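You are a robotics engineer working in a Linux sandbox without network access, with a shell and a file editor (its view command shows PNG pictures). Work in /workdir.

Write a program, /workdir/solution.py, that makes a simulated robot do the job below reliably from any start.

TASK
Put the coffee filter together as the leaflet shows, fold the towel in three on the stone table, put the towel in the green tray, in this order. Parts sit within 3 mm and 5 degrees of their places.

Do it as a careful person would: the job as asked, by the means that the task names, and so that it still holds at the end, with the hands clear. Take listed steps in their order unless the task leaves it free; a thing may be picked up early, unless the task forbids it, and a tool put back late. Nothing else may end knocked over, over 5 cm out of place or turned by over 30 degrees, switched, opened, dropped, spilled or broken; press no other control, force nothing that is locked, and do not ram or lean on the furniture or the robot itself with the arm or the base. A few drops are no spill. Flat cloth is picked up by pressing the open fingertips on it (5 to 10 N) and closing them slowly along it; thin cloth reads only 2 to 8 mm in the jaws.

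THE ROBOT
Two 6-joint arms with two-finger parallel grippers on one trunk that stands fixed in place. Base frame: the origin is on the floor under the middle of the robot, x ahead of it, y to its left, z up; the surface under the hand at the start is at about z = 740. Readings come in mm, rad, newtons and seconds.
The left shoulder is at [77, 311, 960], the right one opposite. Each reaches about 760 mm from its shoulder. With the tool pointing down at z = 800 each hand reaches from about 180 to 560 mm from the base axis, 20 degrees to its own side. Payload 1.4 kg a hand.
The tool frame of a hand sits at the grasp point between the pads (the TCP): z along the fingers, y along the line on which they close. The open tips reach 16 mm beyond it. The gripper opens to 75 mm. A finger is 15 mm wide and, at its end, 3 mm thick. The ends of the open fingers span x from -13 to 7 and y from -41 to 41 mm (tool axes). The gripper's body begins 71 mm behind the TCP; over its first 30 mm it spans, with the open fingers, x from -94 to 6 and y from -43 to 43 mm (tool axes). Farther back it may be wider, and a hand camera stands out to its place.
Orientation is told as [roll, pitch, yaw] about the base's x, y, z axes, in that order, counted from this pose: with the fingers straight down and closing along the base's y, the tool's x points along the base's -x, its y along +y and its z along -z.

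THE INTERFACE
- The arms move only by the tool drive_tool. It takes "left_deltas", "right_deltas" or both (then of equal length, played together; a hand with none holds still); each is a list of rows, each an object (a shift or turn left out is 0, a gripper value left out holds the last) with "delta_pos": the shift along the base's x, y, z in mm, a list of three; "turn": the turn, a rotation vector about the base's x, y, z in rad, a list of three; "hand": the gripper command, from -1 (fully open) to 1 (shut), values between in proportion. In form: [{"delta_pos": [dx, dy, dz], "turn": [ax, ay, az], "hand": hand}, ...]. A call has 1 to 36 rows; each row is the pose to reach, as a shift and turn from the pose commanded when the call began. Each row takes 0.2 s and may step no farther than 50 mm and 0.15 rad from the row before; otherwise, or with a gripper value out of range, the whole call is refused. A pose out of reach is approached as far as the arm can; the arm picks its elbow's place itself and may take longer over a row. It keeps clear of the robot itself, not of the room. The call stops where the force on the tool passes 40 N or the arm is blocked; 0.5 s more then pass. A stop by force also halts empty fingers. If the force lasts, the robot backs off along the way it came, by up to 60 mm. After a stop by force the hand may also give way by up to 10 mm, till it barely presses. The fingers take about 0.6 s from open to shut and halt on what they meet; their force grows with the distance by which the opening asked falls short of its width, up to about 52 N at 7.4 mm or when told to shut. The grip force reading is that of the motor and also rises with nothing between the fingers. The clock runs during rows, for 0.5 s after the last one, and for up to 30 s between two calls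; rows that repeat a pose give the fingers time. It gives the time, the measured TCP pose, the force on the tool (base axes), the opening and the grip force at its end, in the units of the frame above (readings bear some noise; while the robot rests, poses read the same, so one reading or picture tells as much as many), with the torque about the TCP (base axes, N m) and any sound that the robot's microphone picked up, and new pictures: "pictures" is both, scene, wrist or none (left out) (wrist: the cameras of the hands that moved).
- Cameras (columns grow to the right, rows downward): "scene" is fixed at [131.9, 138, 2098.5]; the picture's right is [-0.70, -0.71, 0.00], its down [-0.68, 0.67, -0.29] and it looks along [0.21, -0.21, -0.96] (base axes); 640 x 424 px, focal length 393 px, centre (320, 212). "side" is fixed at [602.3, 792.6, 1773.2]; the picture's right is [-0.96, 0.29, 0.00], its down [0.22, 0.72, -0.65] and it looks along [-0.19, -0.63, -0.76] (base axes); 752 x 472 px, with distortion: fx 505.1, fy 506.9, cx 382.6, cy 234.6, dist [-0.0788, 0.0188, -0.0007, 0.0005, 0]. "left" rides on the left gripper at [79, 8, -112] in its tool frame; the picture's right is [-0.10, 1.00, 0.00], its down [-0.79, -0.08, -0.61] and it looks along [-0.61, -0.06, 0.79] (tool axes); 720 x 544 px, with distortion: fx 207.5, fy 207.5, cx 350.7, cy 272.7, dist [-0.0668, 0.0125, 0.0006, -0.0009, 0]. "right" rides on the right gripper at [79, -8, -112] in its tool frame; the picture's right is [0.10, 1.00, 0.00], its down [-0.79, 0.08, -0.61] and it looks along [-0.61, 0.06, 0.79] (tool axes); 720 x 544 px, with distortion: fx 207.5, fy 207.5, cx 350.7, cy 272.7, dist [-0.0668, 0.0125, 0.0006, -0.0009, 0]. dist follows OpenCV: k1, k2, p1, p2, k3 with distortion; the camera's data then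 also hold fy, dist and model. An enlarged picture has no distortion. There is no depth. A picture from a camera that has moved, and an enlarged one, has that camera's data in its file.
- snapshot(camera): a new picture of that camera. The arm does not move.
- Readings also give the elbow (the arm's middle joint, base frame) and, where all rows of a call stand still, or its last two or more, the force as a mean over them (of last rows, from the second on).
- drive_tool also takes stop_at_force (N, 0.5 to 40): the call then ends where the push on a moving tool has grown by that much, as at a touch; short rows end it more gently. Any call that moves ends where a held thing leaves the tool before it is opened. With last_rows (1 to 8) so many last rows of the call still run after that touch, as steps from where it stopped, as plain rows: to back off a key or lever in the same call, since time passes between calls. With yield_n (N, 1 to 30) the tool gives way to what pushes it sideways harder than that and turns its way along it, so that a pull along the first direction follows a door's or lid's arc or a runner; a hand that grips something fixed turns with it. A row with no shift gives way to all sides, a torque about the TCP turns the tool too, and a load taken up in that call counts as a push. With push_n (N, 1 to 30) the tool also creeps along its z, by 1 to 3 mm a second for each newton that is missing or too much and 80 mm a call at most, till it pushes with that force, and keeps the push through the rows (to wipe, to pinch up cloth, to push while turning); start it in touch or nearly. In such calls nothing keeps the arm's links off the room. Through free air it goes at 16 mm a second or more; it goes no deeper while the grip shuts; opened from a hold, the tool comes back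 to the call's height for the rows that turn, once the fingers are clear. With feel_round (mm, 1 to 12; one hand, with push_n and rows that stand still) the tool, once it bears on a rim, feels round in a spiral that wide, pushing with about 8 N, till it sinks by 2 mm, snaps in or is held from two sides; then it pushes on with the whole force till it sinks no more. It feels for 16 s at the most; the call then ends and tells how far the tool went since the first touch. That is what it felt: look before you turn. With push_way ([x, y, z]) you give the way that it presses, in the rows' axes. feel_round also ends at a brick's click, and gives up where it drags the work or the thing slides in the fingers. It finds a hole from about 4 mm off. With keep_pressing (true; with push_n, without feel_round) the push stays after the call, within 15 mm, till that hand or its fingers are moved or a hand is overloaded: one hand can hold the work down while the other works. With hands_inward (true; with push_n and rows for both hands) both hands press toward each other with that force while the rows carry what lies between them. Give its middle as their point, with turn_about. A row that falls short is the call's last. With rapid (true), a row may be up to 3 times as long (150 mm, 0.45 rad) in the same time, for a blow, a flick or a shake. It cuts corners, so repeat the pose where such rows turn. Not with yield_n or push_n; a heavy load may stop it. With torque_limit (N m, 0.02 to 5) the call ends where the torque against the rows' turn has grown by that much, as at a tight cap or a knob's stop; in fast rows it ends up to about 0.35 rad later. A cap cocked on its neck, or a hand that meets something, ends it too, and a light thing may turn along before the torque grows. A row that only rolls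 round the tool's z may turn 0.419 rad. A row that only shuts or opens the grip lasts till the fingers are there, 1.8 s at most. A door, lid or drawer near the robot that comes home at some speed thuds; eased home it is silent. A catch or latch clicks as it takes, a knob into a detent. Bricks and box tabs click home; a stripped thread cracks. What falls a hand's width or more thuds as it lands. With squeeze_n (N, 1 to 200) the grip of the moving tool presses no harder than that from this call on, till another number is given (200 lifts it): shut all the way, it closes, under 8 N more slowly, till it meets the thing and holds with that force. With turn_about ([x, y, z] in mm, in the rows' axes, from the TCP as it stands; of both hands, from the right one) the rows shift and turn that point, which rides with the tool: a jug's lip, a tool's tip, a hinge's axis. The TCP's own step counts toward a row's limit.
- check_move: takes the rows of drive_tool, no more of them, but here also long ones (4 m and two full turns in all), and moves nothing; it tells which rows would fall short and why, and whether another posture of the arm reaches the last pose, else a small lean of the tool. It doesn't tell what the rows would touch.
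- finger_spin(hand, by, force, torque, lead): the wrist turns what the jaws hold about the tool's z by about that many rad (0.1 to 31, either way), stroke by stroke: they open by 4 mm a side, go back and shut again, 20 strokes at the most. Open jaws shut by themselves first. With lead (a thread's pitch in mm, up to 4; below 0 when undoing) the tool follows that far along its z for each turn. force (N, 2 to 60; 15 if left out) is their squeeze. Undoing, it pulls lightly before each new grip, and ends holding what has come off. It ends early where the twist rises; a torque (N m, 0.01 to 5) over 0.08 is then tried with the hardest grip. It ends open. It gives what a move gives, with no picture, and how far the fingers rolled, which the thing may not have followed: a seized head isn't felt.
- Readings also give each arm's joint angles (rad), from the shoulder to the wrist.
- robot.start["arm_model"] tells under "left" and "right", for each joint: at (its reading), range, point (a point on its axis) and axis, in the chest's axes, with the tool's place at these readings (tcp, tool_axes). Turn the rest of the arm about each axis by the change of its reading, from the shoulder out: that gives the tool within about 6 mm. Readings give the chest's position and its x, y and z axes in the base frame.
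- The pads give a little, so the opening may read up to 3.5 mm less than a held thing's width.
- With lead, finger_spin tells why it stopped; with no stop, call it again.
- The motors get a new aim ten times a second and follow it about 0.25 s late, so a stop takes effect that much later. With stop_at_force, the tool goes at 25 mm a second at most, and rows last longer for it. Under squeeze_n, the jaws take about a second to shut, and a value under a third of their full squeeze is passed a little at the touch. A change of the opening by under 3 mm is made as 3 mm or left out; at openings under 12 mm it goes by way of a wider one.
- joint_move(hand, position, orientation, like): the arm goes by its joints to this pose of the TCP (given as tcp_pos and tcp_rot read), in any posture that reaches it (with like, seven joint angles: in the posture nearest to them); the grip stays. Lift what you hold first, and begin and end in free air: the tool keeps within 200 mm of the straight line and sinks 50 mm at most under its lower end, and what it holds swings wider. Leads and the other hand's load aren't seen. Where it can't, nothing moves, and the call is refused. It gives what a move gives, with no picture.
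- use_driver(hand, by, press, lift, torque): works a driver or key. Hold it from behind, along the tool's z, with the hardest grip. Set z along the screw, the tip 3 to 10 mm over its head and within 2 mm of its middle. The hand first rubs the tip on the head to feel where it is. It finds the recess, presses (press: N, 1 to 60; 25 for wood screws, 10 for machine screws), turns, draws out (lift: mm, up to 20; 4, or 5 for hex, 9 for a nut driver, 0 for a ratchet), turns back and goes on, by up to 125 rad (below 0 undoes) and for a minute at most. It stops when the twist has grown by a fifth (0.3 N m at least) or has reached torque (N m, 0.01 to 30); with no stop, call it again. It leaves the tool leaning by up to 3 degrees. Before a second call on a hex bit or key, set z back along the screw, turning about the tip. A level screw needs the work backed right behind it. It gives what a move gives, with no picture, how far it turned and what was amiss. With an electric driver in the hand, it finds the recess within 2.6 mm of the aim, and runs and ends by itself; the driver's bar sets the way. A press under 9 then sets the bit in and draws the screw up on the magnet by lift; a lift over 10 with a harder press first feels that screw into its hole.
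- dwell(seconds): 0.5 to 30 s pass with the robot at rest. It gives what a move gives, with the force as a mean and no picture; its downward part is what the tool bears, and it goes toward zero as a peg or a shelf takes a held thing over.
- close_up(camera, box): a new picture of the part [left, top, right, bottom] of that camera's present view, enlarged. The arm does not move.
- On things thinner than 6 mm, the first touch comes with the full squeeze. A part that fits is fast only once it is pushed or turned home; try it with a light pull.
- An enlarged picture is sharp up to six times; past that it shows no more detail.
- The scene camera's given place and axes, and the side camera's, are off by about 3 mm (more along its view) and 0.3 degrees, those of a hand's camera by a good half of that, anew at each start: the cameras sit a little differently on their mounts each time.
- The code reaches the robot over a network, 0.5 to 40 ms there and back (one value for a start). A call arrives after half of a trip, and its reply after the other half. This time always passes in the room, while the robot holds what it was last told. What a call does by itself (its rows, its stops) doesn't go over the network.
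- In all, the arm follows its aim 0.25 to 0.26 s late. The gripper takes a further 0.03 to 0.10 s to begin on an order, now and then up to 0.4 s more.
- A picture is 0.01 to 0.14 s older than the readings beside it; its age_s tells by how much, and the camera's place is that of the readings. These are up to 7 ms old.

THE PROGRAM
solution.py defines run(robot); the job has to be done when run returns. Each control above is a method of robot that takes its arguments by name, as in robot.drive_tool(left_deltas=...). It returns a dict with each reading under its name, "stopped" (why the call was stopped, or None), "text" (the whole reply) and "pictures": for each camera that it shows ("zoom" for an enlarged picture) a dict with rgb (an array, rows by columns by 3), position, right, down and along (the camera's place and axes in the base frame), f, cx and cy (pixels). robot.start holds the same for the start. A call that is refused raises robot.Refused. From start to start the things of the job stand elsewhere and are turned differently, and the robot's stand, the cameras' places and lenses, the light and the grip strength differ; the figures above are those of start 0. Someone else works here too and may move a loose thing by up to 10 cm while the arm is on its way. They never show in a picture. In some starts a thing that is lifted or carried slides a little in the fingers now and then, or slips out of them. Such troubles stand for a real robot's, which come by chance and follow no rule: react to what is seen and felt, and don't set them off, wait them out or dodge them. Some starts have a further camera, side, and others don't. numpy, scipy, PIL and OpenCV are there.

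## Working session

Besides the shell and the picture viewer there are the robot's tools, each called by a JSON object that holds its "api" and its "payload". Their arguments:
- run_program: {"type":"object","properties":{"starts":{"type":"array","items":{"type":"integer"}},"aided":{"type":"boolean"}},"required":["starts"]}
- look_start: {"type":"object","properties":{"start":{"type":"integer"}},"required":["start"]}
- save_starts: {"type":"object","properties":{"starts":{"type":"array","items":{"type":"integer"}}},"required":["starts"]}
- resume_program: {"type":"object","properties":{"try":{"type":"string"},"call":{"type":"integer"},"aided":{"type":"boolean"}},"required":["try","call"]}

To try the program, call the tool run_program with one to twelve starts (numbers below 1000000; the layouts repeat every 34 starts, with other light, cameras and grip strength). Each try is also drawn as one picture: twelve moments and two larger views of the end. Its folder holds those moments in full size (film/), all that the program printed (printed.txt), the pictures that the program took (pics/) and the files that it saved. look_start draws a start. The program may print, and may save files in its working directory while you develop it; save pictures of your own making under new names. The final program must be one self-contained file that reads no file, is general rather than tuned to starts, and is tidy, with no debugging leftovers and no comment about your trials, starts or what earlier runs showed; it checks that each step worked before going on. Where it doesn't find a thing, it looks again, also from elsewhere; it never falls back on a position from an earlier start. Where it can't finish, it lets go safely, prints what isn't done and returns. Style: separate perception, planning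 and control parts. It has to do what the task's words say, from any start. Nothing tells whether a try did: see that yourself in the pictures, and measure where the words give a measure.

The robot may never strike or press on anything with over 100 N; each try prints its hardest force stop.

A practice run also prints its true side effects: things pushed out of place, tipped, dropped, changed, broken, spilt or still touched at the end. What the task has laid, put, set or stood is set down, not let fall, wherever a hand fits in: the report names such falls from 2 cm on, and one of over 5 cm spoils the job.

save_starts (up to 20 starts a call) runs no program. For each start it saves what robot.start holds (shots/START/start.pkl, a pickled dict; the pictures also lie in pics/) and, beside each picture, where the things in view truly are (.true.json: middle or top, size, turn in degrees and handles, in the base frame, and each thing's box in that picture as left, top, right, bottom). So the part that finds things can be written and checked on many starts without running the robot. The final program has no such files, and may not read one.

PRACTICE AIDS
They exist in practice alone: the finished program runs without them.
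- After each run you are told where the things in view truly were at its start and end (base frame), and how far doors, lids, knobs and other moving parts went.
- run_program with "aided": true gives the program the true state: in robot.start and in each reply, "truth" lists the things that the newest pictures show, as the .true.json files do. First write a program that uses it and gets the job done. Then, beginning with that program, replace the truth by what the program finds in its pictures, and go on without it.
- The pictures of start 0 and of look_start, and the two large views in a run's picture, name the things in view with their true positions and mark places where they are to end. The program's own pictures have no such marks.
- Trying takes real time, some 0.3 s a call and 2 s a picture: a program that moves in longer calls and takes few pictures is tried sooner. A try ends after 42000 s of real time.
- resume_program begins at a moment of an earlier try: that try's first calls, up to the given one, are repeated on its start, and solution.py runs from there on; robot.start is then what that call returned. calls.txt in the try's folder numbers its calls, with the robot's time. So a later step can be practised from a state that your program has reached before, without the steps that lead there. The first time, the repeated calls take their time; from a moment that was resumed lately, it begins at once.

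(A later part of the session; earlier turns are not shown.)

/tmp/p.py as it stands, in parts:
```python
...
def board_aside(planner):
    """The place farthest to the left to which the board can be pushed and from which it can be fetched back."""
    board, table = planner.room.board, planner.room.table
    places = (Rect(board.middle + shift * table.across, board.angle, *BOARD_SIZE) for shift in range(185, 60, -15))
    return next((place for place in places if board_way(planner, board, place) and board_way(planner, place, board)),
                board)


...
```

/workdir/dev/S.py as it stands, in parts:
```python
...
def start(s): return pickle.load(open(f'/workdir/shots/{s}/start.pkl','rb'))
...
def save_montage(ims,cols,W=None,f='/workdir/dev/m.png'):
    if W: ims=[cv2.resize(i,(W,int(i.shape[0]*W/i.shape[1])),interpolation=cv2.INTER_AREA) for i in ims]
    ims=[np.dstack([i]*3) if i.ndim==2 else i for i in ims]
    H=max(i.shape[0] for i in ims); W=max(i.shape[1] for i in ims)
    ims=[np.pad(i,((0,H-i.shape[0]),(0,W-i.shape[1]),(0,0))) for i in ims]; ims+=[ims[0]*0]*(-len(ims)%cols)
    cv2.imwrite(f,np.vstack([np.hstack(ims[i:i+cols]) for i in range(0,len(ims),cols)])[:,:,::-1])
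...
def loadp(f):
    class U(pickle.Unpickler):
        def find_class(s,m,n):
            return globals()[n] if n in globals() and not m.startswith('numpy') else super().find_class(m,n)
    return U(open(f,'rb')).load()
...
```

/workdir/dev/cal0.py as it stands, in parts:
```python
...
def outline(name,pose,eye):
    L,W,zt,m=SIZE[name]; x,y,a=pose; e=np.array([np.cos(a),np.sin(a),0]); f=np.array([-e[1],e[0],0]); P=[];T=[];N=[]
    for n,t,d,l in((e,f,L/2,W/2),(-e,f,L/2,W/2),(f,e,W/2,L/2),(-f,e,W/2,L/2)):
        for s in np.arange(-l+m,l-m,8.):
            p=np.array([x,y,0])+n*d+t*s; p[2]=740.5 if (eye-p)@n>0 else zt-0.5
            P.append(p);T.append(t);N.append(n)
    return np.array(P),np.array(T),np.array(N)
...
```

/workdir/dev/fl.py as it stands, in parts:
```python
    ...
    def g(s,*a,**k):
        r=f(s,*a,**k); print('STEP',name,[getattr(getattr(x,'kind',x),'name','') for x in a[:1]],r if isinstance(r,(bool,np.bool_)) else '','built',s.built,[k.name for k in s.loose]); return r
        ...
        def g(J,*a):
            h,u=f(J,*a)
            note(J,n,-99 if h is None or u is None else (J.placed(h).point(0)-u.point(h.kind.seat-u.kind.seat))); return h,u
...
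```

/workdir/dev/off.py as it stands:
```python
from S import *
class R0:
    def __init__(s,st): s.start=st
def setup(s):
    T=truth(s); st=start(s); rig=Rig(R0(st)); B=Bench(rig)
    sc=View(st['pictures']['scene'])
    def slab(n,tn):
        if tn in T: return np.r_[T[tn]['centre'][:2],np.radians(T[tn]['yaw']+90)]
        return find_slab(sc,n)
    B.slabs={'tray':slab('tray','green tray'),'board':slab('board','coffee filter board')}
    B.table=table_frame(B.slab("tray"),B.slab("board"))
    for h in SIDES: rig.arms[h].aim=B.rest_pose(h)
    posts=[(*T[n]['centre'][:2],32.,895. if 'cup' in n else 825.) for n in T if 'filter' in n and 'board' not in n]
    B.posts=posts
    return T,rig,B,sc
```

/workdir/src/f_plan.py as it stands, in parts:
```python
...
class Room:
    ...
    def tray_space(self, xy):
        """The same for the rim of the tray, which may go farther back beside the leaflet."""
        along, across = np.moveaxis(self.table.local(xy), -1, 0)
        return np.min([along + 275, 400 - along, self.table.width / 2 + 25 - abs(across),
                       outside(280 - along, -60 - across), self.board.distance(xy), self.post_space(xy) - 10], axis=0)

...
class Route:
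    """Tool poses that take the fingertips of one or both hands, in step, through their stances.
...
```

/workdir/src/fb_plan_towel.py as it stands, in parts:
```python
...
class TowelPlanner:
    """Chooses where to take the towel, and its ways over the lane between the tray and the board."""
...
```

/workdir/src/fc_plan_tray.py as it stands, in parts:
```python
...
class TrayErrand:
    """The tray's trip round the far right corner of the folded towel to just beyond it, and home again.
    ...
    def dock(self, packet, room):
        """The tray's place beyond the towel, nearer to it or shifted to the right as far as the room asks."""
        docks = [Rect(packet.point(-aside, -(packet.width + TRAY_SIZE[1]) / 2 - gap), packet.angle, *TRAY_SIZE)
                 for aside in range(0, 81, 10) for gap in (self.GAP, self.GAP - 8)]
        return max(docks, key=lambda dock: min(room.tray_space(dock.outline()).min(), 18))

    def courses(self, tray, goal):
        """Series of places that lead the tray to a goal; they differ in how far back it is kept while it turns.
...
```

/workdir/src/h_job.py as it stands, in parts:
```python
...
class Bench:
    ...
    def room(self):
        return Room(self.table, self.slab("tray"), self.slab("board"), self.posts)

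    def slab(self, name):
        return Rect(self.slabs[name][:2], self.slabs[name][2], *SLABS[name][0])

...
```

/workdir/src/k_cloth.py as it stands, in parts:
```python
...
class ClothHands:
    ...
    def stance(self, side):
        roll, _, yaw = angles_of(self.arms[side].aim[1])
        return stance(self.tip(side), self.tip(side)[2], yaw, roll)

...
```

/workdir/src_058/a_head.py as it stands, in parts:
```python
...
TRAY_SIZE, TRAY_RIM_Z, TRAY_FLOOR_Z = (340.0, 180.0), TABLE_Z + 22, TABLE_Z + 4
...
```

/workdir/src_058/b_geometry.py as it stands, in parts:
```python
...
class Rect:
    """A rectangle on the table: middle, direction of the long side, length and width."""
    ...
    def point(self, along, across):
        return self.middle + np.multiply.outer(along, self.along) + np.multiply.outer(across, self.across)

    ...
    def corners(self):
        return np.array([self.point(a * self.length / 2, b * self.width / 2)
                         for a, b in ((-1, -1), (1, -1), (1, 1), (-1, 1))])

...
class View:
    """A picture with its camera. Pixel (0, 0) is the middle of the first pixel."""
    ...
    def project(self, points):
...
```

```bash
cd /workdir; cat src/l_filter_job.py
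```

```text
# ======================================================================== the job: the filter

def best_worth(row):
    return max(map(by_worth, row.values()), default=-np.inf)


def best_part(row):
    return max(row.values(), key=by_worth)[1]


class FilterJob:
    """Stack the chamber on the cup, lower the plunger into it and put the lid on."""

    ORDER = (CUP, CHAMBER, PLUNGER, LID)
    TOPS = (None, CUP, CHAMBER, CHAMBER, LID)
    COCKED = 0.11

    def __init__(self, bench):
        self.bench, self.rig = bench, bench.rig
        self.planner = FilterPlanner(bench.room, self.rig.arms)
        self.arm = self.planner.arm
        self.side = self.arm.side
        self.loose, self.cup, self.built, self.sited, self.carried = {}, None, 0, False, None

    def run(self):
        troubles = 0
        for _ in range(20):
            try:
                if not self.loose:
                    self.survey()
                if self.built < 4 and not self.advance():
                    self.loose = {}
            except Failure:
                self.put_down()
                self.loose, troubles = {}, troubles + 1
                if troubles > 2:
                    raise
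            if self.built == 4:
                self.bench.posts = [self.top().post()]
                return
        raise Failure(f"the {self.ORDER[self.built].name} does not go into its place")

    def confirm(self):
        """See that the stack still stands whole, and put its lid back if that has come off."""
        top = self.top()
        if not any(self.in_place(LID, self.look_at(top, 9.0)) for _ in self.viewpoints(top.centre, 3)):
            self.loose, self.built = {}, 3
            self.run()

    def advance(self):
        """Bring the next part to its place, or nearer to it; tells whether all is still known."""
        planner = self.planner
        part = next((part for part in self.loose.values() if part.lies), self.loose.get(self.ORDER[self.built]))
        if part is None:
            return False
        if part.lies:
            return self.stand_up(part)
        others = self.others(part.kind)
        if part.kind is CUP:
            fit_to_build = planner.can_build(part, others)
            limit = np.inf if not fit_to_build else -1 if self.sited else planner.drawback(part) - 25
            move = self.relocation(part, lambda cup: planner.drawback(cup) < limit and planner.can_build(cup, others))
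            if move or not fit_to_build:
                self.sited = self.relocate(part, move)
                return self.sited
            self.book(part)
            return True
        goal = seated(part.kind, self.cup)
        attitudes = self.grasp(part, goal)
        if attitudes is None:
            return self.relocate(part, self.relocation(part, lambda spot: len(planner.grasps(spot, goal, others)) > 8))
        return self.add(part, *attitudes)

    # ---- what stands where

    def top(self):
        return seated(self.TOPS[self.built], self.cup)

    def others(self, kind):
        return [part for part in self.loose.values() if part.kind is not kind] + ([self.top()] if self.built else [])

    def safe_z(self):
        return max([part.post()[3] for part in self.others(None)] + [BOARD_Z + CHAMBER.height + 8]) + 22

    def restack(self, top):
        """Take the place of the whole stack from that of its top part."""
        self.cup = Part(CUP, top.point(CUP.level - top.kind.seat), top.axis)

    def book(self, top):
        self.loose.pop(self.ORDER[self.built], None)
        self.built += 1
        self.restack(top)

    def look(self, middle, radius):
        return Sight(self.rig.close_up(self.side, around(middle, radius)), self.bench.table_colours[self.side])

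    def look_at(self, part, reach):
        return self.look(part.centre, part.kind.radius + reach + 12).track(part, reach, 4.0, 0.1)

    def viewpoints(self, point, count):
        """Take the hand to one place after another from which it sees a point."""
        for route in itertools.islice(self.planner.look_routes(point, self.safe_z() + 25, self.others(None)), count):
            if self.rig.play(route.paths({self.side: FULL_OPENING})):
                yield

    def sightings(self):
        """Rays to round steel faces: from the scene camera, from the hand at several places, and farther afield."""
        board, table, colours = self.planner.board, self.bench.table, self.bench.table_colours
        self.bench.park()
        scene = Sight(self.rig.close_up("scene", around(at(board.middle, BOARD_Z), 250)), colours["scene"])
        yield scene.view.position, scene.discs(board.middle, 280, table)
        for along in (-110, 0, 110):
            for _ in self.viewpoints(at(board.point(along, 0), BOARD_Z + 70), 1):
                sight = Sight(self.rig.picture(self.side), colours[self.side])
                yield sight.view.position, sight.discs(board.middle, 280, table)
        self.bench.park()
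        scene = Sight(self.rig.picture("scene"), colours["scene"])
        yield scene.view.position, scene.discs(table.middle, 560, table)

    def identify(self, eye, ray, roles):
        """For each role (a kind and the height of its foot), the worth and the fit of the round face on a ray."""
        guesses = [Part(kind, eye + ray * (BOARD_Z - 2 + foot + kind.level - eye[2]) / ray[2]) for kind, foot in roles]
        middle = np.mean([guess.centre for guess in guesses], axis=0)
        rows = []
        for _ in self.viewpoints(middle, 3):
            sight = self.look(middle, 80)
            fits = [sight.track(guess, 11.0, 8.0, 0.25) for guess in guesses]
            rows.append({role: (self.planner.likeness(part, role[1]), part) for role, part in zip(roles, fits)})
            if best_worth(rows[-1]) > 0.6 or len(rows) > 1 and max(part.seen for part in fits) < 0.15:
                break
        return max(rows, key=best_worth, default={})

    def identify_fallen(self, eye, ray, roles):
        """The same for a tube that lies on its side, and for the lid on its back."""
        middle, row = eye + ray * (BOARD_Z + 35 - eye[2]) / ray[2], {role: (-1.0, None) for role in roles}
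        sights, ground = [self.look(middle, 80) for _ in self.viewpoints(middle, 5)], self.planner.ground(middle)
        for kind, foot in roles:
            if len(sights) > 2 and not foot and kind is not PLUNGER:
                part = upturned_lid(sights, middle, ground) if kind is LID else lying_tube(kind, sights, middle, ground)
                row[kind, foot] = part.seen - (0.08 if kind is LID else 0.32), part
        return row

    def roles(self, built):
        """What is to be seen when so many parts are in place: the loose ones and the top of the stack."""
        top = [(self.TOPS[built], self.TOPS[built].seat)] if built else []
        return [(kind, 0.0) for kind in self.ORDER[built:]] + top

    def survey(self):
        """Find the loose parts and the stack, on which the next part may have come to lie, or which may be down."""
        states = [self.built, self.built + 1, 0] if self.built > 1 else [0, 2] if self.built else [0]
        roles, rows = list(dict.fromkeys(role for built in states for role in self.roles(built))), []
        for eye, rays in self.sightings():
            for identify, doubt in ((self.identify, 0.3), (self.identify_fallen, 0.6)):
                for ray in rays:
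                    known = [row for row in rows if best_part(row).shines_on(eye, ray)]
                    if all(best_worth(row) < doubt and not best_part(row).lies for row in known):
                        found = identify(eye, ray, roles)
                        if best_worth(found) > 0.3:
                            rows = [row for row in rows if not any(row is other for other in known)] + [found]
                        if self.adopt(states[0], rows):
                            return
                if any(self.adopt(built, rows) for built in states[1:]):
                    return
        raise Failure("a part of the filter is not to be found")

    def adopt(self, built, rows):
        """Take it that so many parts are in place, if the faces found bear that out."""
        roles = self.roles(built)
        choices = [[row[role] for row, role in zip(order, roles)] for order in itertools.permutations(rows, len(roles))]
        best = max(choices, key=lambda choice: sum(map(by_worth, choice)), default=None)
        if best is None or min(map(by_worth, best)) < 0.2:
            return False
        parts = [part for _, part in best]
        cocked = built and parts[-1].kind is CHAMBER and parts[-1].tilt > self.COCKED
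        if built > self.built and not cocked and not self.shows(self.ORDER[built - 1], parts[-1]):
            return False
        if cocked or built > self.built and not self.sits_right(parts[-1]):
            self.built = self.ORDER.index(parts[-1].kind)
            self.loose, self.cup = {part.kind: part for part in parts}, self.planner.standing(CUP, parts[-1].point(0))
            return True
        self.loose, self.built = {part.kind: part for part in parts[:4 - built]}, built
        if built:
            self.restack(parts[-1])
        return True

    def sits_right(self, top):
        """Whether the top of the stack is level and at its height."""
        ground = max(self.planner.ground(top.centre), self.cup.point(0)[2])
        slant = min(top.tilt, max(norm(top.axis - self.cup.axis), top.tilt - 0.05))
        return top.seen >= 0.5 and slant <= 0.06 and top.point(-top.kind.seat)[2] <= ground + 5

    def shows(self, kind, top):
        """Whether the knob of the lid or the plunger, if that was added last, is seen at the top of the stack."""
        if kind is LID:
            places = itertools.chain([None], self.viewpoints(top.centre, 2))
            return any(self.look(top.centre, 45).knob_contrast(top) > 0.15 for _ in places)
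        plunger = Part(PLUNGER, top.point(PLUNGER.seat + PLUNGER.level - CHAMBER.seat), top.axis)
        sights = (self.look(top.centre, 45) for _ in self.viewpoints(top.centre, 2))
        return kind in TUBES or any(sight.shows_knob(plunger) for sight in sights)

    def in_place(self, kind, top):
        return self.sits_right(top) and self.shows(kind, top)

    # ---- handling

    def pad(self):
        position, axes = self.arm.pose
        return position + axes @ PAD

    def placed(self, held):
        position, axes = self.arm.pose
        return held.moved(axes, position)

    def gripped(self, part):
        position, axes = self.arm.pose
        return part.moved(axes.T, -axes.T @ position)

    def holding(self, kind):
        return abs(self.arm.opening - kind.grip_width + 1.5) < 4

    def travel(self, position, axes, hanging, opening=None):
        """Go over all parts to a pose, with something that hangs this far below the TCP."""
        z = self.safe_z() + hanging
        start, first_axes = self.arm.aim
        poses = [(at(start, max(z, start[2])), first_axes), (at(position, max(z, position[2])), axes, opening),
                 (position, axes)]
        return self.rig.play({self.side: through(self.arm.aim, poses)})

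    def grip(self, part, approach):
        """Come in from this offset, shut the fingers on a part and lift it; gives it in the tool's frame."""
        rig, side, grip = self.rig, self.side, part.point(part.kind.grip_level)
        rig.nudge(side, PAD, grip + approach, 1.5)
        rig.shift(side, grip - self.pad(), stop_at_force=12.0)
        rig.nudge(side, PAD, grip, 1.2, 3)
        held, self.carried = self.gripped(part), part.kind
        rig.stand({side: [0.0]}, squeeze_n=20.0)
        rig.stand({side: [0.0] * 2}, squeeze_n=45.0)
        rig.shift(side, 20 * unit(approach))
        return held

    def pick(self, part, axes):
        """Take a part and lift it; gives it in the tool's frame, or None."""
        kind, rig, side = part.kind, self.rig, self.side
        self.travel(part.point(kind.height + 22) - axes @ PAD, axes, 20, jaw_width(kind))
        found = self.look_at(part, 9.0)
        if found.seen < 0.5:
            rig.shift(side, (self.safe_z() + 25 - self.pad()[2]) * UP)
            fits = (self.look_at(part, 9.0) for _ in self.viewpoints(part.centre, 2))
            found = next((other for other in fits if other.seen >= 0.5), None)
            if found is None:
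                return None
            self.travel(found.point(kind.height + 22) - axes @ PAD, axes, 20, jaw_width(kind))
        held = self.in_hand(self.grip(found, (kind.height + 22 - kind.grip_level) * found.axis), 5.0)
        if held is None or not is_firm(held):
            self.put_down()
            return None
        return held

    def in_hand(self, held, reach, sight=None):
        """The held part anew in the tool's frame, or None if the hand has lost it."""
        if not self.holding(held.kind):
            return None
        sight, bore = sight or self.look(self.placed(held).centre, 50), held.kind in TUBES
        found = sight.track(self.placed(held), reach, reach, reach / 30, bore=bore)
        if found.seen < 0.5:
            fits = [sight.track(self.placed(guess), 5.0, 5.0, 0.15, bore=bore) for guess in slips(held)]
            found = max([found] + [part for part in fits if part.seen > 0.5], key=lambda part: part.seen)
        return self.gripped(found) if found.seen > 0.35 else held

    def release(self, kind):
        """Open the fingers and draw them up, clear of all parts."""
        self.rig.stand({self.side: [20.0 if kind is PLUNGER else jaw_width(kind)] * 2})
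        self.carried = None
        self.rig.shift(self.side, max(self.safe_z() + 12 - self.pad()[2], kind.height - kind.grip_level + 25) * UP)

    def put_down(self):
        """Lower what the hand still holds till it stands on something, and let go."""
        if self.carried:
            if self.holding(self.carried):
                self.rig.shift(self.side, (TABLE_Z + self.carried.grip_level - self.pad()[2]) * UP, stop_at_force=10.0)
            self.release(self.carried)

    def set_down(self, held, axes, goal):
        """Stand the held part on a free spot; tells whether it stands there."""
        if norm(goal.centre - self.placed(held).centre) > 70:
            self.travel(goal.point(32) - axes @ held.point(0), axes, held.kind.grip_level + 12)
            held = self.in_hand(held, 4.0) or held
        if self.holding(held.kind):
            axes = turn_onto(axes @ held.axis, UP) @ axes
            self.rig.move(self.side, goal.point(14) - axes @ held.point(0), axes, step=15.0)
            self.rig.nudge(self.side, held.point(0), goal.point(10), 2.0)
            self.rig.shift(self.side, -13 * UP, stop_at_force=10.0)
        self.release(held.kind)
        self.loose[held.kind] = self.look_at(goal, 8.0)
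        return self.loose[held.kind].seen > 0.5

    def grasp(self, part, goal):
        """The best attitudes for taking a part to its goal that the robot itself finds free, or None."""
        for take, give in self.planner.grasps(part, goal, self.others(part.kind))[:30]:
            grip = part.point(part.kind.grip_level - 3) - take @ PAD
            if self.rig.is_clear({self.side: [(at(grip, SAFE_Z), take, None), (grip, take, None)]}):
                return take, give
        return None

    def relocation(self, part, suits):
        """The first spot that suits a part, with the attitudes that take it there, or None."""
        spots = filter(suits, self.planner.spots(part, self.others(part.kind)))
        for spot in itertools.islice(spots, 0, 40, 4):
            attitudes = self.grasp(part, spot)
            if attitudes:
                return spot, *attitudes
        return None

    def relocate(self, part, move):
        """Take a part to a spot or, with no such move, a neighbour out of its way; tells whether that went well."""
        neighbours = sorted((other for other in self.loose.values() if other is not part and not other.lies),
                            key=lambda other: norm(other.centre - part.centre))
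        place = part.post()[:2]
        while move is None:
            if not neighbours or norm(neighbours[0].centre[:2] - place) > 130:
                raise Failure("the hand has no room to take a part of the filter")
            part = neighbours.pop(0)
            move = self.relocation(part, lambda spot: norm(spot.centre[:2] - place) > 135)
        spot, take, give = move
        held = self.pick(part, take)
        return held is not None and self.set_down(held, give, spot)

    def stand_up(self, part):
        """Set a fallen part on its foot, or lay it where that can be done. It then has to be found anew."""
        kind, z = part.kind, self.safe_z() + 50
        grip = part.point(kind.grip_level)
        for take, give, goal in self.planner.rightings(part, self.others(kind))[:30]:
            poses = [(at(point, level) - axes @ PAD, axes) for point, level, axes in (
                (grip, z, take), (grip, grip[2], take), (grip, z, take), (goal, z, give), (goal, goal[2], give))]
            if self.rig.is_clear({self.side: through(self.arm.aim, poses, 80.0)}):
                break
        else:
            return self.relocate(part, None)
        self.travel(grip + 45 * UP - take @ PAD, take, 50, FULL_OPENING)
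        self.grip(part, 45 * UP)
        if self.holding(kind):
            self.travel(goal + 20 * UP - give @ PAD, give, 50)
            self.rig.nudge(self.side, PAD, goal + 14 * UP, 2.0)
            self.rig.shift(self.side, -22 * UP, stop_at_force=10.0)
        self.release(kind)
        return False

    def hover(self, held, axes, under, offset):
        """Bring the held part's foot to this offset from the stack's rim, and fit both anew.

        None stands for a part that is lost from the hand or from sight.
        """
        far = offset[2] > 15
        leeway = (9.0, 2.0, 0.01, 1.4) if far else (2.5, 0.7, 0.01, 1.1) if offset[2] > 0 else (3.0, 2.0, 0.03, 2.2)
        self.rig.move(self.side, under.centre + offset - axes @ held.point(0), axes, step=15.0)
        for _ in range(3):
            self.rig.nudge(self.side, held.point(0), under.centre + offset, 2.5 if far else 0.9)
            if not self.holding(held.kind):
                return None, under
            rise = max(offset[2] + held.kind.level, 0) / 2
            sight = self.look(under.centre + rise * UP, 44 + rise / 2)
            if far or held.kind is CHAMBER:
                held = self.in_hand(held, 4.0, sight)
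            under = sight.track(under, *leeway)
            if under.seen < 0.4 or far and under.tilt > self.COCKED or not is_firm(held):
                return held, None
            if far or norm((self.placed(held).point(0) - under.centre - offset)[:2]) < 1.0:
                break
        return held, under

    def slip_on(self, held, axes, under):
        """Lean the chamber or the lid, dip its low edge into the rim, sweep that to the wall and lower it."""
        out, up = unit(at(-axes[:2, 0], 0)), under.axis
        held, under = self.hover(held, rotation(0.09 * np.cross(UP, out)) @ axes, under, 6 * up - 4.5 * out)
        if held is not None and under is not None:
            for depth, ahead, tries in ((0.3, -4.5, 2), (1.0, 2.5, 4), (5.5, 2.5, 2)):
                self.rig.nudge(self.side, held.point(0), under.centre - depth * up + ahead * out, 1.3, tries)
            held = self.in_hand(held, 3.0)
        return held, under

    def lower_into(self, held, axes, under):
        """Lower the plunger down the middle of the chamber till it is just over the floor."""
        held, under = self.hover(held, axes, under, 5 * under.axis)
        if held is not None and under is not None:
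            floor = (PLUNGER.seat - CHAMBER.seat - CHAMBER.height) * under.axis
            self.rig.nudge(self.side, held.point(0), under.centre - 7 * under.axis, 1.5, 2)
            for depth in (0.5, 0.85, 0.85):
                way = under.centre + depth * floor - self.placed(held).point(0)
                if way[2] < -3:
                    self.rig.shift(self.side, way, stop_at_force=12.0)
            if (self.placed(held).point(0) - under.centre - floor)[2] < 15:
                held, found = self.hover(held, self.arm.aim[1], under, floor + 4 * under.axis)
                under = found or under
        return held, under

    def add(self, part, take, give):
        """Take a loose part and seat it on the stack; tells whether all is still known."""
        kind, held, under = part.kind, self.pick(part, take), self.top()
        if held is None:
            return False
        del self.loose[kind]
        self.travel(under.centre + 28 * UP - give @ held.point(0), give, kind.grip_level + 12)
        for attempt in range(5):
            held, under = self.hover(held, turn_onto(give @ held.axis, under.axis) @ give, under, 28 * UP)
            if held is None or under is None:
                break
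            self.restack(under)
            if self.built == 1 and attempt and not self.planner.stands_firm(self.cup):
                break
            insert = self.lower_into if kind is PLUNGER else self.slip_on
            held, under = insert(held, turn_onto(give @ held.axis, under.axis) @ give, under)
            if held is None or under is None:
                break
            self.restack(under)
            error = self.placed(held).point(0) - seated(kind, self.cup).point(0)
            ahead = error[:2] @ unit(-give[:2, 0])
            if error[2] < 8 if kind is PLUNGER else error[2] < 4.5 + attempt / 2 and ahead > -1:
                return self.leave(kind)
            self.rig.shift(self.side, (under.centre[2] + 20 - self.placed(held).point(0)[2]) * UP)
        spots = self.planner.spots(part, self.others(kind))
        if self.holding(kind) and spots:
            self.rig.shift(self.side, 25 * UP)
            self.set_down(held, take, spots[0])
        self.put_down()
        return False

    def leave(self, kind):
        """Let go of a part on the stack and see how it sits; one that sits badly counts as loose again."""
        self.release(kind)
        top = self.look_at(seated(self.TOPS[self.built + 1], self.cup), 9.0)
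        if self.in_place(kind, top):
            self.book(top)
            return True
        self.loose[kind] = top
        return top.seen > 0.5 and kind is not PLUNGER
```

```bash
cd /workdir/dev; cat S.py t58.py; cat harness.py e20.py; python3 t78.py
```

```text
# loads the current src modules into one namespace:  from S import *
import glob as _g, json, os, pickle, sys, time, glob
for _f in sorted(_g.glob('/workdir/src/*.py')): exec(compile(open(_f).read(),_f,'exec'),globals())
np.set_printoptions(precision=2,suppress=True,linewidth=170)
def truth(s):
    th={}
    for f in glob.glob(f'/workdir/shots/{s%34}/pics/*.true.json'):
        for t in json.load(open(f))['things']: th[t['name']]=t
    return th
def start(s): return pickle.load(open(f'/workdir/shots/{s}/start.pkl','rb'))
def loadv(f):
    f=f[:-4] if f.endswith('.png') else f
    j=f+'.json' if os.path.exists(f+'.json') else os.path.join(os.path.dirname(f),'000_'+f.split('_')[-1]+'.json')
    c=json.load(open(j)); c['rgb']=cv2.imread(f+'.png')[:,:,::-1].copy(); return View(c)
def save_montage(ims,cols,W=None,f='/workdir/dev/m.png'):
    if W: ims=[cv2.resize(i,(W,int(i.shape[0]*W/i.shape[1])),interpolation=cv2.INTER_AREA) for i in ims]
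    ims=[np.dstack([i]*3) if i.ndim==2 else i for i in ims]
    H=max(i.shape[0] for i in ims); W=max(i.shape[1] for i in ims)
    ims=[np.pad(i,((0,H-i.shape[0]),(0,W-i.shape[1]),(0,0))) for i in ims]; ims+=[ims[0]*0]*(-len(ims)%cols)
    cv2.imwrite(f,np.vstack([np.hstack(ims[i:i+cols]) for i in range(0,len(ims),cols)])[:,:,::-1])
sys.modules['<run_path>']=sys.modules[__name__]
def scatter(x,y,c,title='',W=480):
    im=np.full((W,W,3),255,np.uint8); x,y=np.asarray(x,float),np.asarray(y,float)
    if not len(x): return im
    lo=np.array([x.min(),y.min()]); hi=np.array([x.max(),y.max()])+1e-6; P=lambda a,b:(int(35+(a-lo[0])/(hi[0]-lo[0])*(W-45)),int(W-25-(b-lo[1])/(hi[1]-lo[1])*(W-50)))
    for k in (0,1):
        st=10**np.floor(np.log10(hi[k]-lo[k])); st=st/5 if (hi[k]-lo[k])/st<2 else st/2 if (hi[k]-lo[k])/st<5 else st
        for t in np.arange(np.ceil(lo[k]/st)*st,hi[k],st):
            a,b=(P(t,lo[1]),P(t,hi[1])) if k==0 else (P(lo[0],t),P(hi[0],t)); cv2.line(im,a,b,(220,220,220)); cv2.putText(im,'%g'%round(t,4),(a[0]-12,W-8) if k==0 else (0,a[1]+4),0,.4,(0,0,0))
    for a,b,k in zip(x,y,np.broadcast_to(c,x.shape)): cv2.circle(im,P(a,b),2,[(0,0,255),(255,0,0),(0,160,0),(0,0,0)][int(k)],-1)
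    cv2.putText(im,title,(40,15),0,.5,(0,0,0)); return im
def loadp(f):
    class U(pickle.Unpickler):
        def find_class(s,m,n):
            return globals()[n] if n in globals() and not m.startswith('numpy') else super().find_class(m,n)
    return U(open(f,'rb')).load()
def cloth_of(f):
    v,t,slabs,to,origin,count,col,lane,tag,hid=loadp(f); hid=np.unpackbits(hid)[:count*count].reshape(count,count)>0
    sl={n:Rect(p[:2],p[2],*SLABS[n][0]) for n,p in slabs.items()}; tb=table_frame(sl['tray'],sl['board'])
    c=Cloth(v,origin+count*.75,count*.75,col,lambda xy:(tb.distance(xy)>40)|(sl['board'].distance(xy)<4),lambda xy:cv2.dilate(cv2.resize(hid.astype(np.uint8),xy.shape[:2]),disc(int(os.environ.get('DIL',0))))>0)
    c.lane,c.C,c.tag,c.view=lane,np.array(t['own_corners'])+to,tag,v; return c
from off import *
import json,glob
ims=[]
for s in (14,32):
    T,rig,B,sc=setup(s); v=View(start(s)['pictures']['scene']); k=2.0
    x,y=np.mgrid[1000:-200:-k,500:-1000:-k]; px=v.project(np.c_[x.ravel(),y.ravel(),0*x.ravel()+740]).reshape(*x.shape,2).astype(np.float32)
    im=np.clip(cv2.remap(v.rgb,px[...,0],px[...,1],cv2.INTER_LINEAR)*1.3,0,255).astype(np.uint8); P=lambda p:(int((500-p[1])/k),int((1000-p[0])/k))
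    for side,arm in rig.arms.items():
        for r,c in((500,(0,255,0)),(650,(255,255,0)),(62,(255,0,0))): cv2.circle(im,P(arm.kinematics.base),int(r/k),c,1)
    cv2.polylines(im,[np.array([P(p) for p in B.table.corners()])],True,(0,255,255))
    for n in('tray','board'): cv2.polylines(im,[np.array([P(p) for p in B.slab(n).corners()])],True,(255,0,255))
    cv2.line(im,P((163,500)),P((163,-500)),(255,0,0))
    for xx in range(0,1000,200): cv2.putText(im,str(xx),P((xx,495)),0,.5,(255,255,255),1)
    for yy in range(-800,500,200): cv2.putText(im,str(yy),P((-190,yy)),0,.5,(255,255,255),1)
    ims.append(im)
    for n,t in T.items(): print(s,n,{a:t[a] for a in t if a in('centre','top','size','yaw')})
save_montage(ims,2)


# ---- development harness
import os, sys, time, pickle
np.set_printoptions(precision=1,suppress=True,linewidth=170)
def start_no(): return int(os.getcwd().split('_start')[1].split('_')[0])
def _register():
    import types
    m=types.ModuleType(__name__); m.__dict__.update(globals()); sys.modules[__name__]=m
class Spy:
    def __init__(s,robot):
        _register(); Spy.me=s
        s.r=robot; s.start=robot.start; s.Refused=robot.Refused; s.n=0; s.t0=time.time(); s.t=0
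        s.truth={t['name']:t for t in robot.start.get('truth',[])}
        sys.stdout=open('log.txt','w',buffering=1)
    def __getattr__(s,name):
        if name.startswith('__'): raise AttributeError(name)
        def call(**kw):
            r=getattr(s.r,name)(**kw); s.n+=1; s.last=r; s.t=r.get('time_s',s.t)
            for t in r.get('truth',[]): s.truth[t['name']]=t
            notes=[l for l in r.get('text','').split('\n') if not l.startswith(('time_s','left_','right_','chest','left joints allow','right joints allow','taken','every row')) and 'of its own' not in l and l.strip()]
            if name=='drive_tool':
                print('#%d t=%.0f/%.0f'%(s.n,s.t,time.time()-s.t0),*['%s[%d] %s F%s op %s'%(h[0],len(kw[h+'_deltas']),r[h+'_tcp_pos'],r[h+'_contact_force'],r[h+'_opening']) for h in SIDES if h+'_deltas' in kw],{k:v for k,v in kw.items() if 'deltas' not in k} or '',*[n[:220] for n in notes])
            elif notes and name!='dwell': print('#%d'%s.n,name,*[n[:220] for n in notes])
            return r
        return call
def checkpoint(obj,rig,name):
    spy=rig.robot; rig.stand({'left':[None]}); rig.robot=None
    pickle.dump((obj,spy.n,spy.truth),open('ck_%s.pkl'%name,'wb')); rig.robot=spy; print('CHECKPOINT',name,spy.n)
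def restore(robot,run,name):
    _register()
    obj,n,truth=pickle.load(open('/workdir/runs/%s_start%d/ck_%s.pkl'%(run,start_no(),name),'rb'))
    spy=Spy(robot); spy.n=n; spy.truth=truth; obj.rig.robot=spy; return obj
def side_view(spy,P,rad):
    if not hasattr(Spy,'sv'): Spy.sv=View(spy.start['pictures']['side'] if 'side' in spy.start.get('pictures',{}) else spy.snapshot(camera='side')['pictures']['side'])
    v=Spy.sv; u=v.project(np.array(P,float)); h=v.size*np.clip(2*rad*v.focal[0]/norm(v.position-P)/v.size[1],1/6,.95)/2; u=np.clip(u,h,v.size-h)
    spy.close_up(camera='side',box=[int(a) for a in np.r_[u-h,u+h]])
_FI,_TI,_job=FilterJob.__init__,TowelJob.__init__,run
def dev_fi(self,B): checkpoint(B,B.rig,'cal'); _FI(self,B); FD['J']=self
def dev_ti(self,B):
    note(FD['J'],'END'); B.park(); checkpoint(B,B.rig,'filter'); DEV['limit']=B.rig.robot.t+LIMIT; DEV['t0']=B.rig.robot.t; DEV['J']=self; _TI(self,B)
FilterJob.__init__,TowelJob.__init__=dev_fi,dev_ti
_fpd=FilterJob.put_down
def dev_fpd(self):
    if sys.exc_info()[1]: print('FILTERFAIL',sys.exc_info()[1])
    _fpd(self)
FilterJob.put_down=dev_fpd
LIMIT=2600
def run(robot):
    spy=Spy(robot); _job(spy); print('DONE t%d towel %d'%(spy.t,spy.t-DEV.get('t0',0)))
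48 lane None
 aside 184.99999999999997 [array([ 348.55, -157.48,  740.  ,    0.78,    0.  ]), array([498.99, -21.21, 740.  ,   0.78,   0.  ])] [array([512.81,   6.01, 748.  ,   0.78,   0.  ]), array([ 360.96, -131.67,  748.  ,    0.78,    0.  ])]
 lane [ 460. -260.] 0.0 {'left': (array([ 300., -260.]), array([348.44,  20.85])), 'right': (array([ 300., -110.]), array([ 207.86, -379.7 ]))} 0.47411441802978516
  lay 200 [[45, 100, 400, -4], [-250, 100, 110, -4]]
  lay 250 [[90, 125, 400, -3], [-250, 125, 110, -3]]
  lay 330 [[45, 165, 303, -2], [-253, 165, 40, -2]]
  lay 380 [[0, 190, 270, -1], [-253, 190, 40, -1]]
  lay 440 [[0, 250, 239, 0], [-225, 250, 40, 0]]
  fwd [[-220, 125, 400], [80, 125, 110]]
   dock 19 NOWAY draw 0 t0.80 NOBACK
   dock 2 NOWAY draw 3 t0.80 NOBACK
   dock -12 NOWAY draw 28 t1.00 NOBACK
   dock 39 NOWAY draw 0 t0.70 NOBACK
66 lane None
 aside 170.0 [array([ 497.1 , -176.59,  740.  ,    0.73,    0.  ]), array([637.85, -51.96, 740.  ,   0.73,   0.  ])] [array([658.31, -31.35, 748.  ,   0.73,   0.  ]), array([ 516.08, -157.32,  748.  ,    0.73,    0.  ])]
 lane [ 520. -180.] 0.5 {'left': None, 'right': (array([ 406.65, -139.37]), array([ 384.1 , -423.48]))} 0.5176117420196533
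  lay 200 [[130, 99, 400, -5], [-278, 99, 110, -5]]
  lay 250 [[130, 125, 400, -5], [-278, 124, 110, -5]]
  lay 330 [[130, 134, 303, -5], [-253, 135, 40, -5]]
  lay 380 [[130, 160, 270, -5], [-253, 160, 40, -5]]
  lay 440 [[45, 160, 239, -5], [-253, 160, 40, -5]]
  fwd [[-160, 124, 400], [140, 125, 110]]
   dock 29 NOWAY draw 3 t0.75 NOBACK
   dock 19 NOWAY NOPINCH NOBACK
   dock 22 NOWAY draw 44 t1.10 NOBACK
   dock 22 NOWAY NOPINCH NOBACK
```

{"api": "look_start", "payload": {"start": 48}}

```text
time_s: 0.0
left_tcp_pos: [309.3, 301.8, 1009.3]
left_tcp_rot: [0.009, -0.009, -0.007]
left_contact_force: [-0.4, 0.2, -0.2]
left_wrist_torque: [0.01, -0.06, 0.0]
left_opening: 75.0
left_gripper_force: 0.0
left_joint angles: [-0.002, 0.077, 0.0, 1.627, 1.429, 1.58, -0.007]
left_elbow: [99.8, 300.2, 1223.1]
right_tcp_pos: [265.3, -361.7, 1011.0]
right_tcp_rot: [0.005, -0.007, 0.009]
right_contact_force: [0.4, 0.4, 0.1]
right_wrist_torque: [0.0, 0.0, -0.01]
right_opening: 75.0
right_gripper_force: 0.0
right_joint angles: [-0.246, -0.058, 0.0, 1.758, 1.436, 1.566, -0.253]
right_elbow: [64.9, -301.0, 1223.9]
chest position: [0.0, -0.1, 959.9]
chest axes: [[1.0, 0.0, 0.0], [0.0, 1.0, 0.0], [0.0, 0.0, 1.0]]
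pictures: runs/060_start48/pics/000_scene.png, runs/060_start48/pics/000_right.png, runs/060_start48/pics/000_left.png, runs/060_start48/pics/000_side.png
```

```bash
cd /workdir/dev; python3 t58.py
```

```text
14 plain filter cup {'centre': [322.0, -41.0, 777.0], 'size': [56.0, 56.0, 58.0], 'yaw': 1.0}
14 pierced filter chamber {'centre': [556.0, -161.0, 782.0], 'size': [56.0, 55.0, 68.0], 'yaw': -131.0}
14 filter plunger {'centre': [375.0, 34.0, 773.0], 'size': [46.0, 46.0, 50.0], 'yaw': 134.0}
14 filter lid {'centre': [451.0, -129.0, 761.0], 'size': [56.0, 56.0, 26.0], 'yaw': 45.0}
14 towel {'centre': [319.0, -360.0, 762.0]}
14 stone table {'top': [350.0, -421.0, 740.0], 'size': [1190.0, 780.0], 'yaw': -135.0}
14 towel tray {'top': [35.0, -461.0, 744.0], 'size': [174.0, 334.0], 'yaw': -134.0}
14 green tray {'centre': [35.0, -461.0, 751.0], 'size': [180.0, 340.0, 22.0], 'yaw': -134.0}
14 coffee filter board {'centre': [426.0, -105.0, 744.0], 'size': [130.0, 300.0, 8.0], 'yaw': -135.0}
32 plain filter cup {'centre': [718.0, -186.0, 775.0], 'size': [56.0, 56.0, 58.0], 'yaw': 18.0}
32 pierced filter chamber {'centre': [506.0, -131.0, 782.0], 'size': [56.0, 55.0, 68.0], 'yaw': 25.0}
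32 filter plunger {'centre': [444.0, -28.0, 770.0], 'size': [46.0, 46.0, 50.0], 'yaw': 42.0}
32 filter lid {'centre': [596.0, -161.0, 761.0], 'size': [56.0, 56.0, 26.0], 'yaw': 41.0}
32 towel {'centre': [334.0, -346.0, 768.0]}
32 stone table {'top': [456.0, -456.0, 740.0], 'size': [1190.0, 780.0], 'yaw': -135.0}
32 towel tray {'top': [141.0, -505.0, 744.0], 'size': [174.0, 334.0], 'yaw': -123.0}
32 green tray {'centre': [141.0, -505.0, 751.0], 'size': [180.0, 340.0, 22.0], 'yaw': -123.0}
```

View /workdir/dev/m.png

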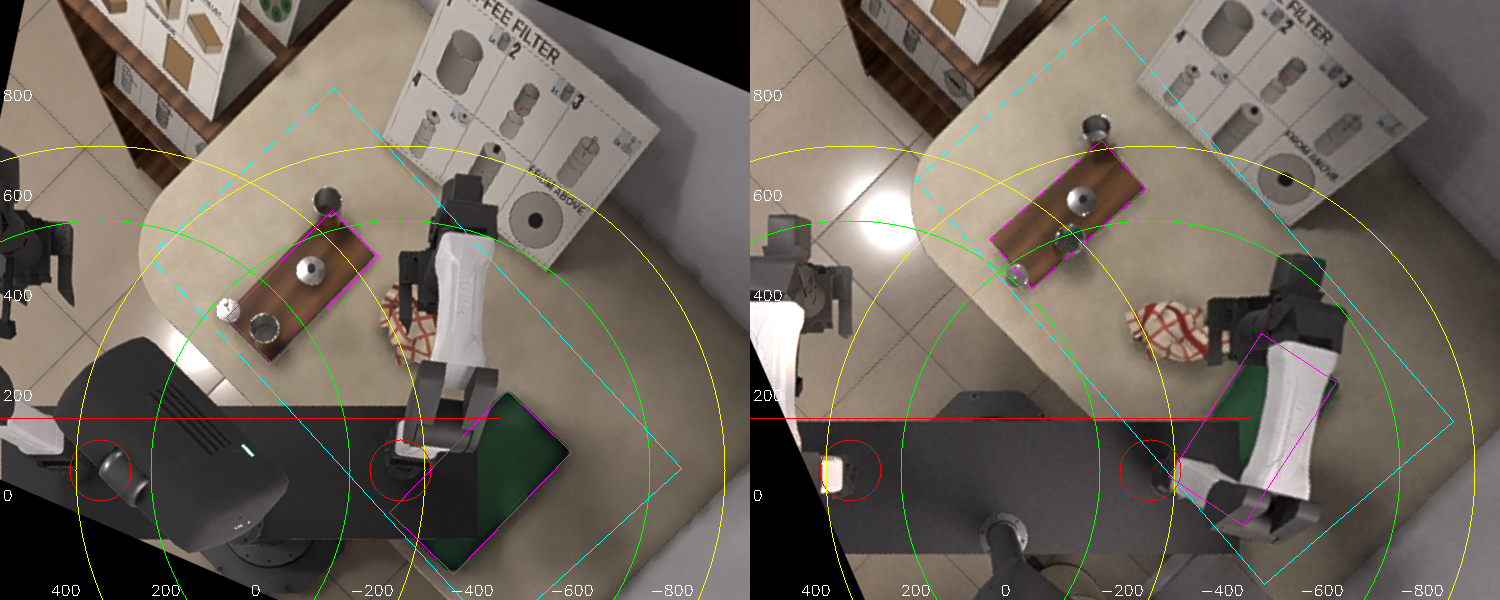

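View /workdir/runs/060_start48/pics/000_side.png

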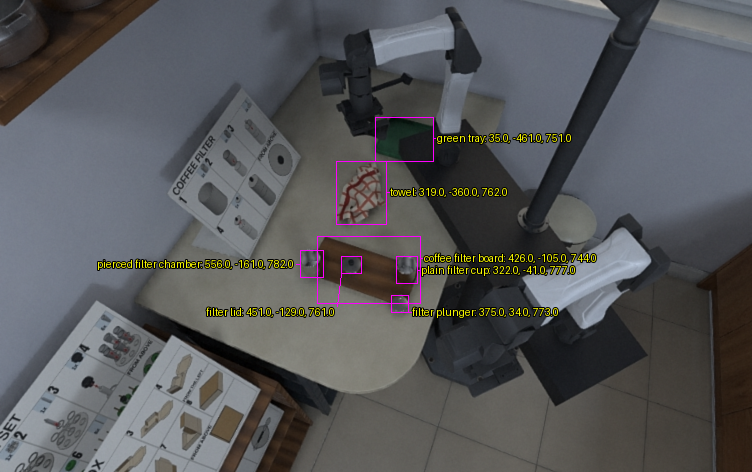

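```bash
cd /workdir/dev; cat > cv.py <<'EOF'
from S import *
K=2.0
def Pm(p): return (int((400-p[1])/K),int((950-p[0])/K))
def base_map(s):
    v=View(start(s%34)['pictures']['scene'])
    x,y=np.mgrid[950:-200:-K,400:-950:-K]; px=v.project(np.c_[x.ravel(),y.ravel(),0*x.ravel()+740]).reshape(*x.shape,2).astype(np.float32)
    return np.clip(cv2.remap(v.rgb,px[...,0],px[...,1],cv2.INTER_LINEAR)*1.0,0,255).astype(np.uint8),np.stack([x,y],-1)
def poly(im,r,c,t=1): cv2.polylines(im,[np.array([Pm(p) for p in r.corners()])],True,c,t)
def corner_bench(s,run='059',shift=None):
    B,n,T=loadp(f'/workdir/runs/{run}_start{s}/ck_cal.pkl'); rig=B.rig; rig.is_clear=lambda p:True
    def post(): bd=B.slab('board'); B.posts=[(*min((bd.point(a,0) for a in(-112,112)),key=lambda p:p[0]),28.,892.)]
    post(); P=TowelPlanner(B.room,rig); g=board_aside(P)
    B.slabs['board']=np.r_[g.middle if shift is None else B.slab('board').middle+shift*B.table.across,g.angle]; post()
    return B,TowelPlanner(B.room,rig)
EOF
cat > t79.py <<'EOF'
from cv import *
ims=[]
for s,ln in ((48,(480,-200,.5)),(66,(520,-180,.5))):
    B,P=corner_bench(s); L=P.lane=Rect(ln[:2],ln[2],0,0); im,xy=base_map(s); room=B.room
    im[room.tray_space(xy)<0]//=2
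    pk=Rect(L.point(-190,0),L.angle+np.pi/2,285,130); E=TrayErrand(B.slab('tray'),pk); d=E.dock(pk,room)
    poly(im,pk,(255,255,255),2); poly(im,room.board,(255,128,0),2); poly(im,d,(0,255,0),2)
    for k,course in enumerate(E.courses(room.tray,d)):
        sp=[int(room.tray_space(p.outline()).min()) for p in course]
        print(s,k,sp)
        for grip in (0,90,135):
            way=[stance(place.point(grip, TRAY_SIZE[1] / 2 - 1.5), TRAY_FLOOR_Z + 6, place.angle) for place in course]
            print('    ',grip,[int(Route(room,P.arms,{'right':[w]},np.inf).lack) for w in way])
        if k==0:
            for p in course: poly(im,p,(0,255,255))
    ims.append(im)
save_montage(ims,2)
EOF
python3 t79.py; grep -n "def reaches" -A22 ../src/g_control.py
```

```text
48 0 [34, 63, -45, -139, -98, -98, -100, -41, 24]
     0 [64, 0, 0, 9, 23, 0, 0, 0, 0]
     90 [1, 0, 6, 30, 21, 0, 0, 0, 0]
     135 [0, 0, 37, 40, 20, 0, 0, 0, 0]
48 1 [34, 71, -34, -129, -95, -103, -108, -47, 24]
     0 [64, 0, 0, 4, 24, 0, 0, 0, 0]
     90 [1, 0, 0, 24, 21, 0, 0, 0, 0]
     135 [0, 0, 27, 33, 20, 0, 0, 0, 0]
48 2 [34, 56, -56, -159, -100, -100, -91, -35, 24]
     0 [64, 0, 0, 16, 22, 0, 0, 0, 0]
     90 [1, 0, 16, 33, 20, 0, 0, 0, 0]
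     135 [0, 0, 48, 50, 20, 0, 0, 0, 0]
48 3 [34, 78, -23, -109, -93, -97, -117, -53, 24]
     0 [64, 0, 0, 0, 24, 0, 0, 0, 0]
     90 [1, 0, 0, 19, 22, 0, 0, 0, 0]
     135 [0, 0, 16, 30, 21, 0, 0, 0, 0]
48 4 [34, 48, -66, -179, -103, -99, -82, -32, 24]
     0 [64, 0, 0, 19, 21, 0, 0, 0, 0]
     90 [1, 0, 27, 40, 20, 0, 0, 0, 0]
     135 [0, 0, 58, 59, 20, 0, 0, 0, 0]
48 5 [34, 86, -13, -88, -90, -103, -126, -60, 24]
     0 [64, 0, 0, 0, 24, 0, 0, 0, 0]
     90 [1, 0, 0, 16, 23, 0, 0, 0, 0]
     135 [0, 0, 6, 24, 22, 0, 0, 0, 0]
48 6 [34, 71, -34, -129, -95, -101, -122, -136, -88, -53, -18, 15, 24]
     0 [64, 0, 0, 4, 24, 0, 0, 0, 3, 0, 0, 0, 0]
     90 [1, 0, 0, 24, 21, 0, 0, 0, 0, 0, 0, 0, 0]
     135 [0, 0, 27, 33, 20, 0, 0, 0, 0, 0, 0, 0, 0]
48 7 [34, 86, -13, -88, -90, -97, -137, -176, -175, -119, -62, -6, 24]
     0 [64, 0, 0, 0, 24, 15, 13, 30, 103, 103, 0, 0, 0]
     90 [1, 0, 0, 16, 23, 0, 0, 0, 3, 0, 0, 0, 0]
     135 [0, 0, 6, 24, 22, 0, 0, 0, 0, 0, 0, 0, 0]
48 8 [34, 96, 1, -72, -87, -103, -132, -181, -214, -148, -82, -15, 24]
     0 [64, 0, 0, 0, 21, 29, 37, 67, 103, 103, 3, 0, 0]
     90 [1, 0, 0, 9, 24, 0, 0, 0, 103, 0, 0, 0, 0]
     135 [0, 0, 0, 17, 23, 0, 0, 0, 3, 0, 0, 0, 0]
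66 0 [21, 104, -12, -49, 15, -14, 3, 8, 29]
     0 [0, 0, 0, 0, 0, 0, 0, 0, 0]
     90 [0, 0, 0, 0, 0, 0, 0, 0, 0]
     135 [0, 0, 0, 0, 0, 0, 0, 0, 0]
66 1 [21, 112, -1, -42, 16, -22, -5, 12, 29]
     0 [0, 0, 0, 0, 0, 0, 0, 0, 0]
     90 [0, 0, 0, 0, 0, 0, 0, 0, 0]
     135 [0, 0, 0, 0, 0, 0, 0, 0, 0]
66 2 [21, 97, -24, -55, 16, -6, 1, 4, 29]
     0 [0, 0, 0, 0, 0, 0, 0, 0, 0]
     90 [0, 0, 0, 0, 0, 0, 0, 0, 0]
     135 [0, 0, 0, 0, 0, 0, 0, 0, 0]
66 3 [21, 119, 7, -35, 16, -25, -15, 16, 29]
     0 [0, 0, 0, 0, 0, 0, 0, 0, 0]
     90 [0, 0, 0, 0, 0, 0, 0, 0, 0]
     135 [0, 0, 0, 0, 0, 0, 0, 0, 0]
66 4 [21, 89, -36, -62, 15, 1, -9, 0, 29]
     0 [0, 0, 0, 0, 0, 0, 0, 0, 0]
     90 [0, 0, 0, 0, 0, 0, 0, 0, 0]
     135 [0, 0, 0, 0, 0, 0, 0, 0, 0]
66 5 [21, 127, 18, -29, 15, -21, -24, 20, 29]
     0 [0, 0, 0, 0, 0, 0, 0, 0, 0]
     90 [0, 0, 0, 0, 0, 0, 0, 0, 0]
     135 [0, 0, 0, 0, 0, 0, 0, 0, 0]
66 6 [21, 112, -1, -42, 16, -18, -50, -33, 15, 50, 73, 63, 29]
     0 [0, 0, 0, 0, 0, 0, 0, 0, 0, 0, 0, 0, 0]
     90 [0, 0, 0, 0, 0, 0, 0, 0, 0, 0, 0, 0, 0]
     135 [0, 0, 0, 0, 0, 0, 0, 0, 0, 0, 0, 0, 0]
66 7 [21, 127, 18, -29, 15, -24, -67, -103, -72, -15, 40, 70, 29]
     0 [0, 0, 0, 0, 0, 0, 0, 0, 103, 3, 0, 0, 0]
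     90 [0, 0, 0, 0, 0, 0, 0, 0, 0, 0, 0, 0, 0]
     135 [0, 0, 0, 0, 0, 0, 0, 0, 0, 0, 0, 0, 0]
66 8 [21, 127, 37, -20, 16, -21, -62, -137, -111, -45, 21, 72, 29]
     0 [0, 0, 0, 0, 0, 0, 0, 0, 103, 103, 0, 0, 0]
     90 [0, 0, 0, 0, 0, 0, 0, 0, 103, 0, 0, 0, 0]
     135 [0, 0, 0, 0, 0, 0, 0, 0, 0, 0, 0, 0, 0]
32:    def reaches(self, position, axes, margin=0.08):
33-        """For each pose, whether all joints keep this margin to the ends of their ranges."""
34-        q = self.kinematics.inverse(position, axes) - self.errors.values[:6]
35-        low, high = self.kinematics.limits.T
36-        bent = q[..., 2] > self.kinematics.straight_elbow + 0.2 + 2.5 * margin
37-        return bent & np.all((q > low + margin) & (q < high - margin), axis=-1)
38-
39-    def angles_for(self, position, axes):
40-        """The true joint angles for a pose, with the fingers leaning outward where only that reaches."""
41-        hinge = at(-left_of(heading(self.kinematics.bearing(position))), 0)
42-        choices = Rotation.from_rotvec(np.arange(0.0, 1.0, 0.02)[:, None] * hinge).as_matrix() @ axes
43-        good = self.reaches(position, choices, 0.0)
44-        if not good.any():
45-            raise Failure(f"the {self.side} hand cannot reach {np.round(position).tolist()}")
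46-        return self.kinematics.inverse(position, choices[good.argmax()])
47-
48-    def reading_for(self, angles, lean):
49-        return angles - self.errors.shift(angles - self.errors.values[:6], lean)
50-
51-    def least_tilt(self, point, yaw, own=np.zeros(3), margin=0.08):
52-        """The least outward tilt at which the tool's point own reaches each point; inf if none does."""
53-        tilts = np.arange(0.0, 1.55, 0.05)
54-        axes = attitude(0.0, -tilts, np.asarray(yaw)[..., None])
```

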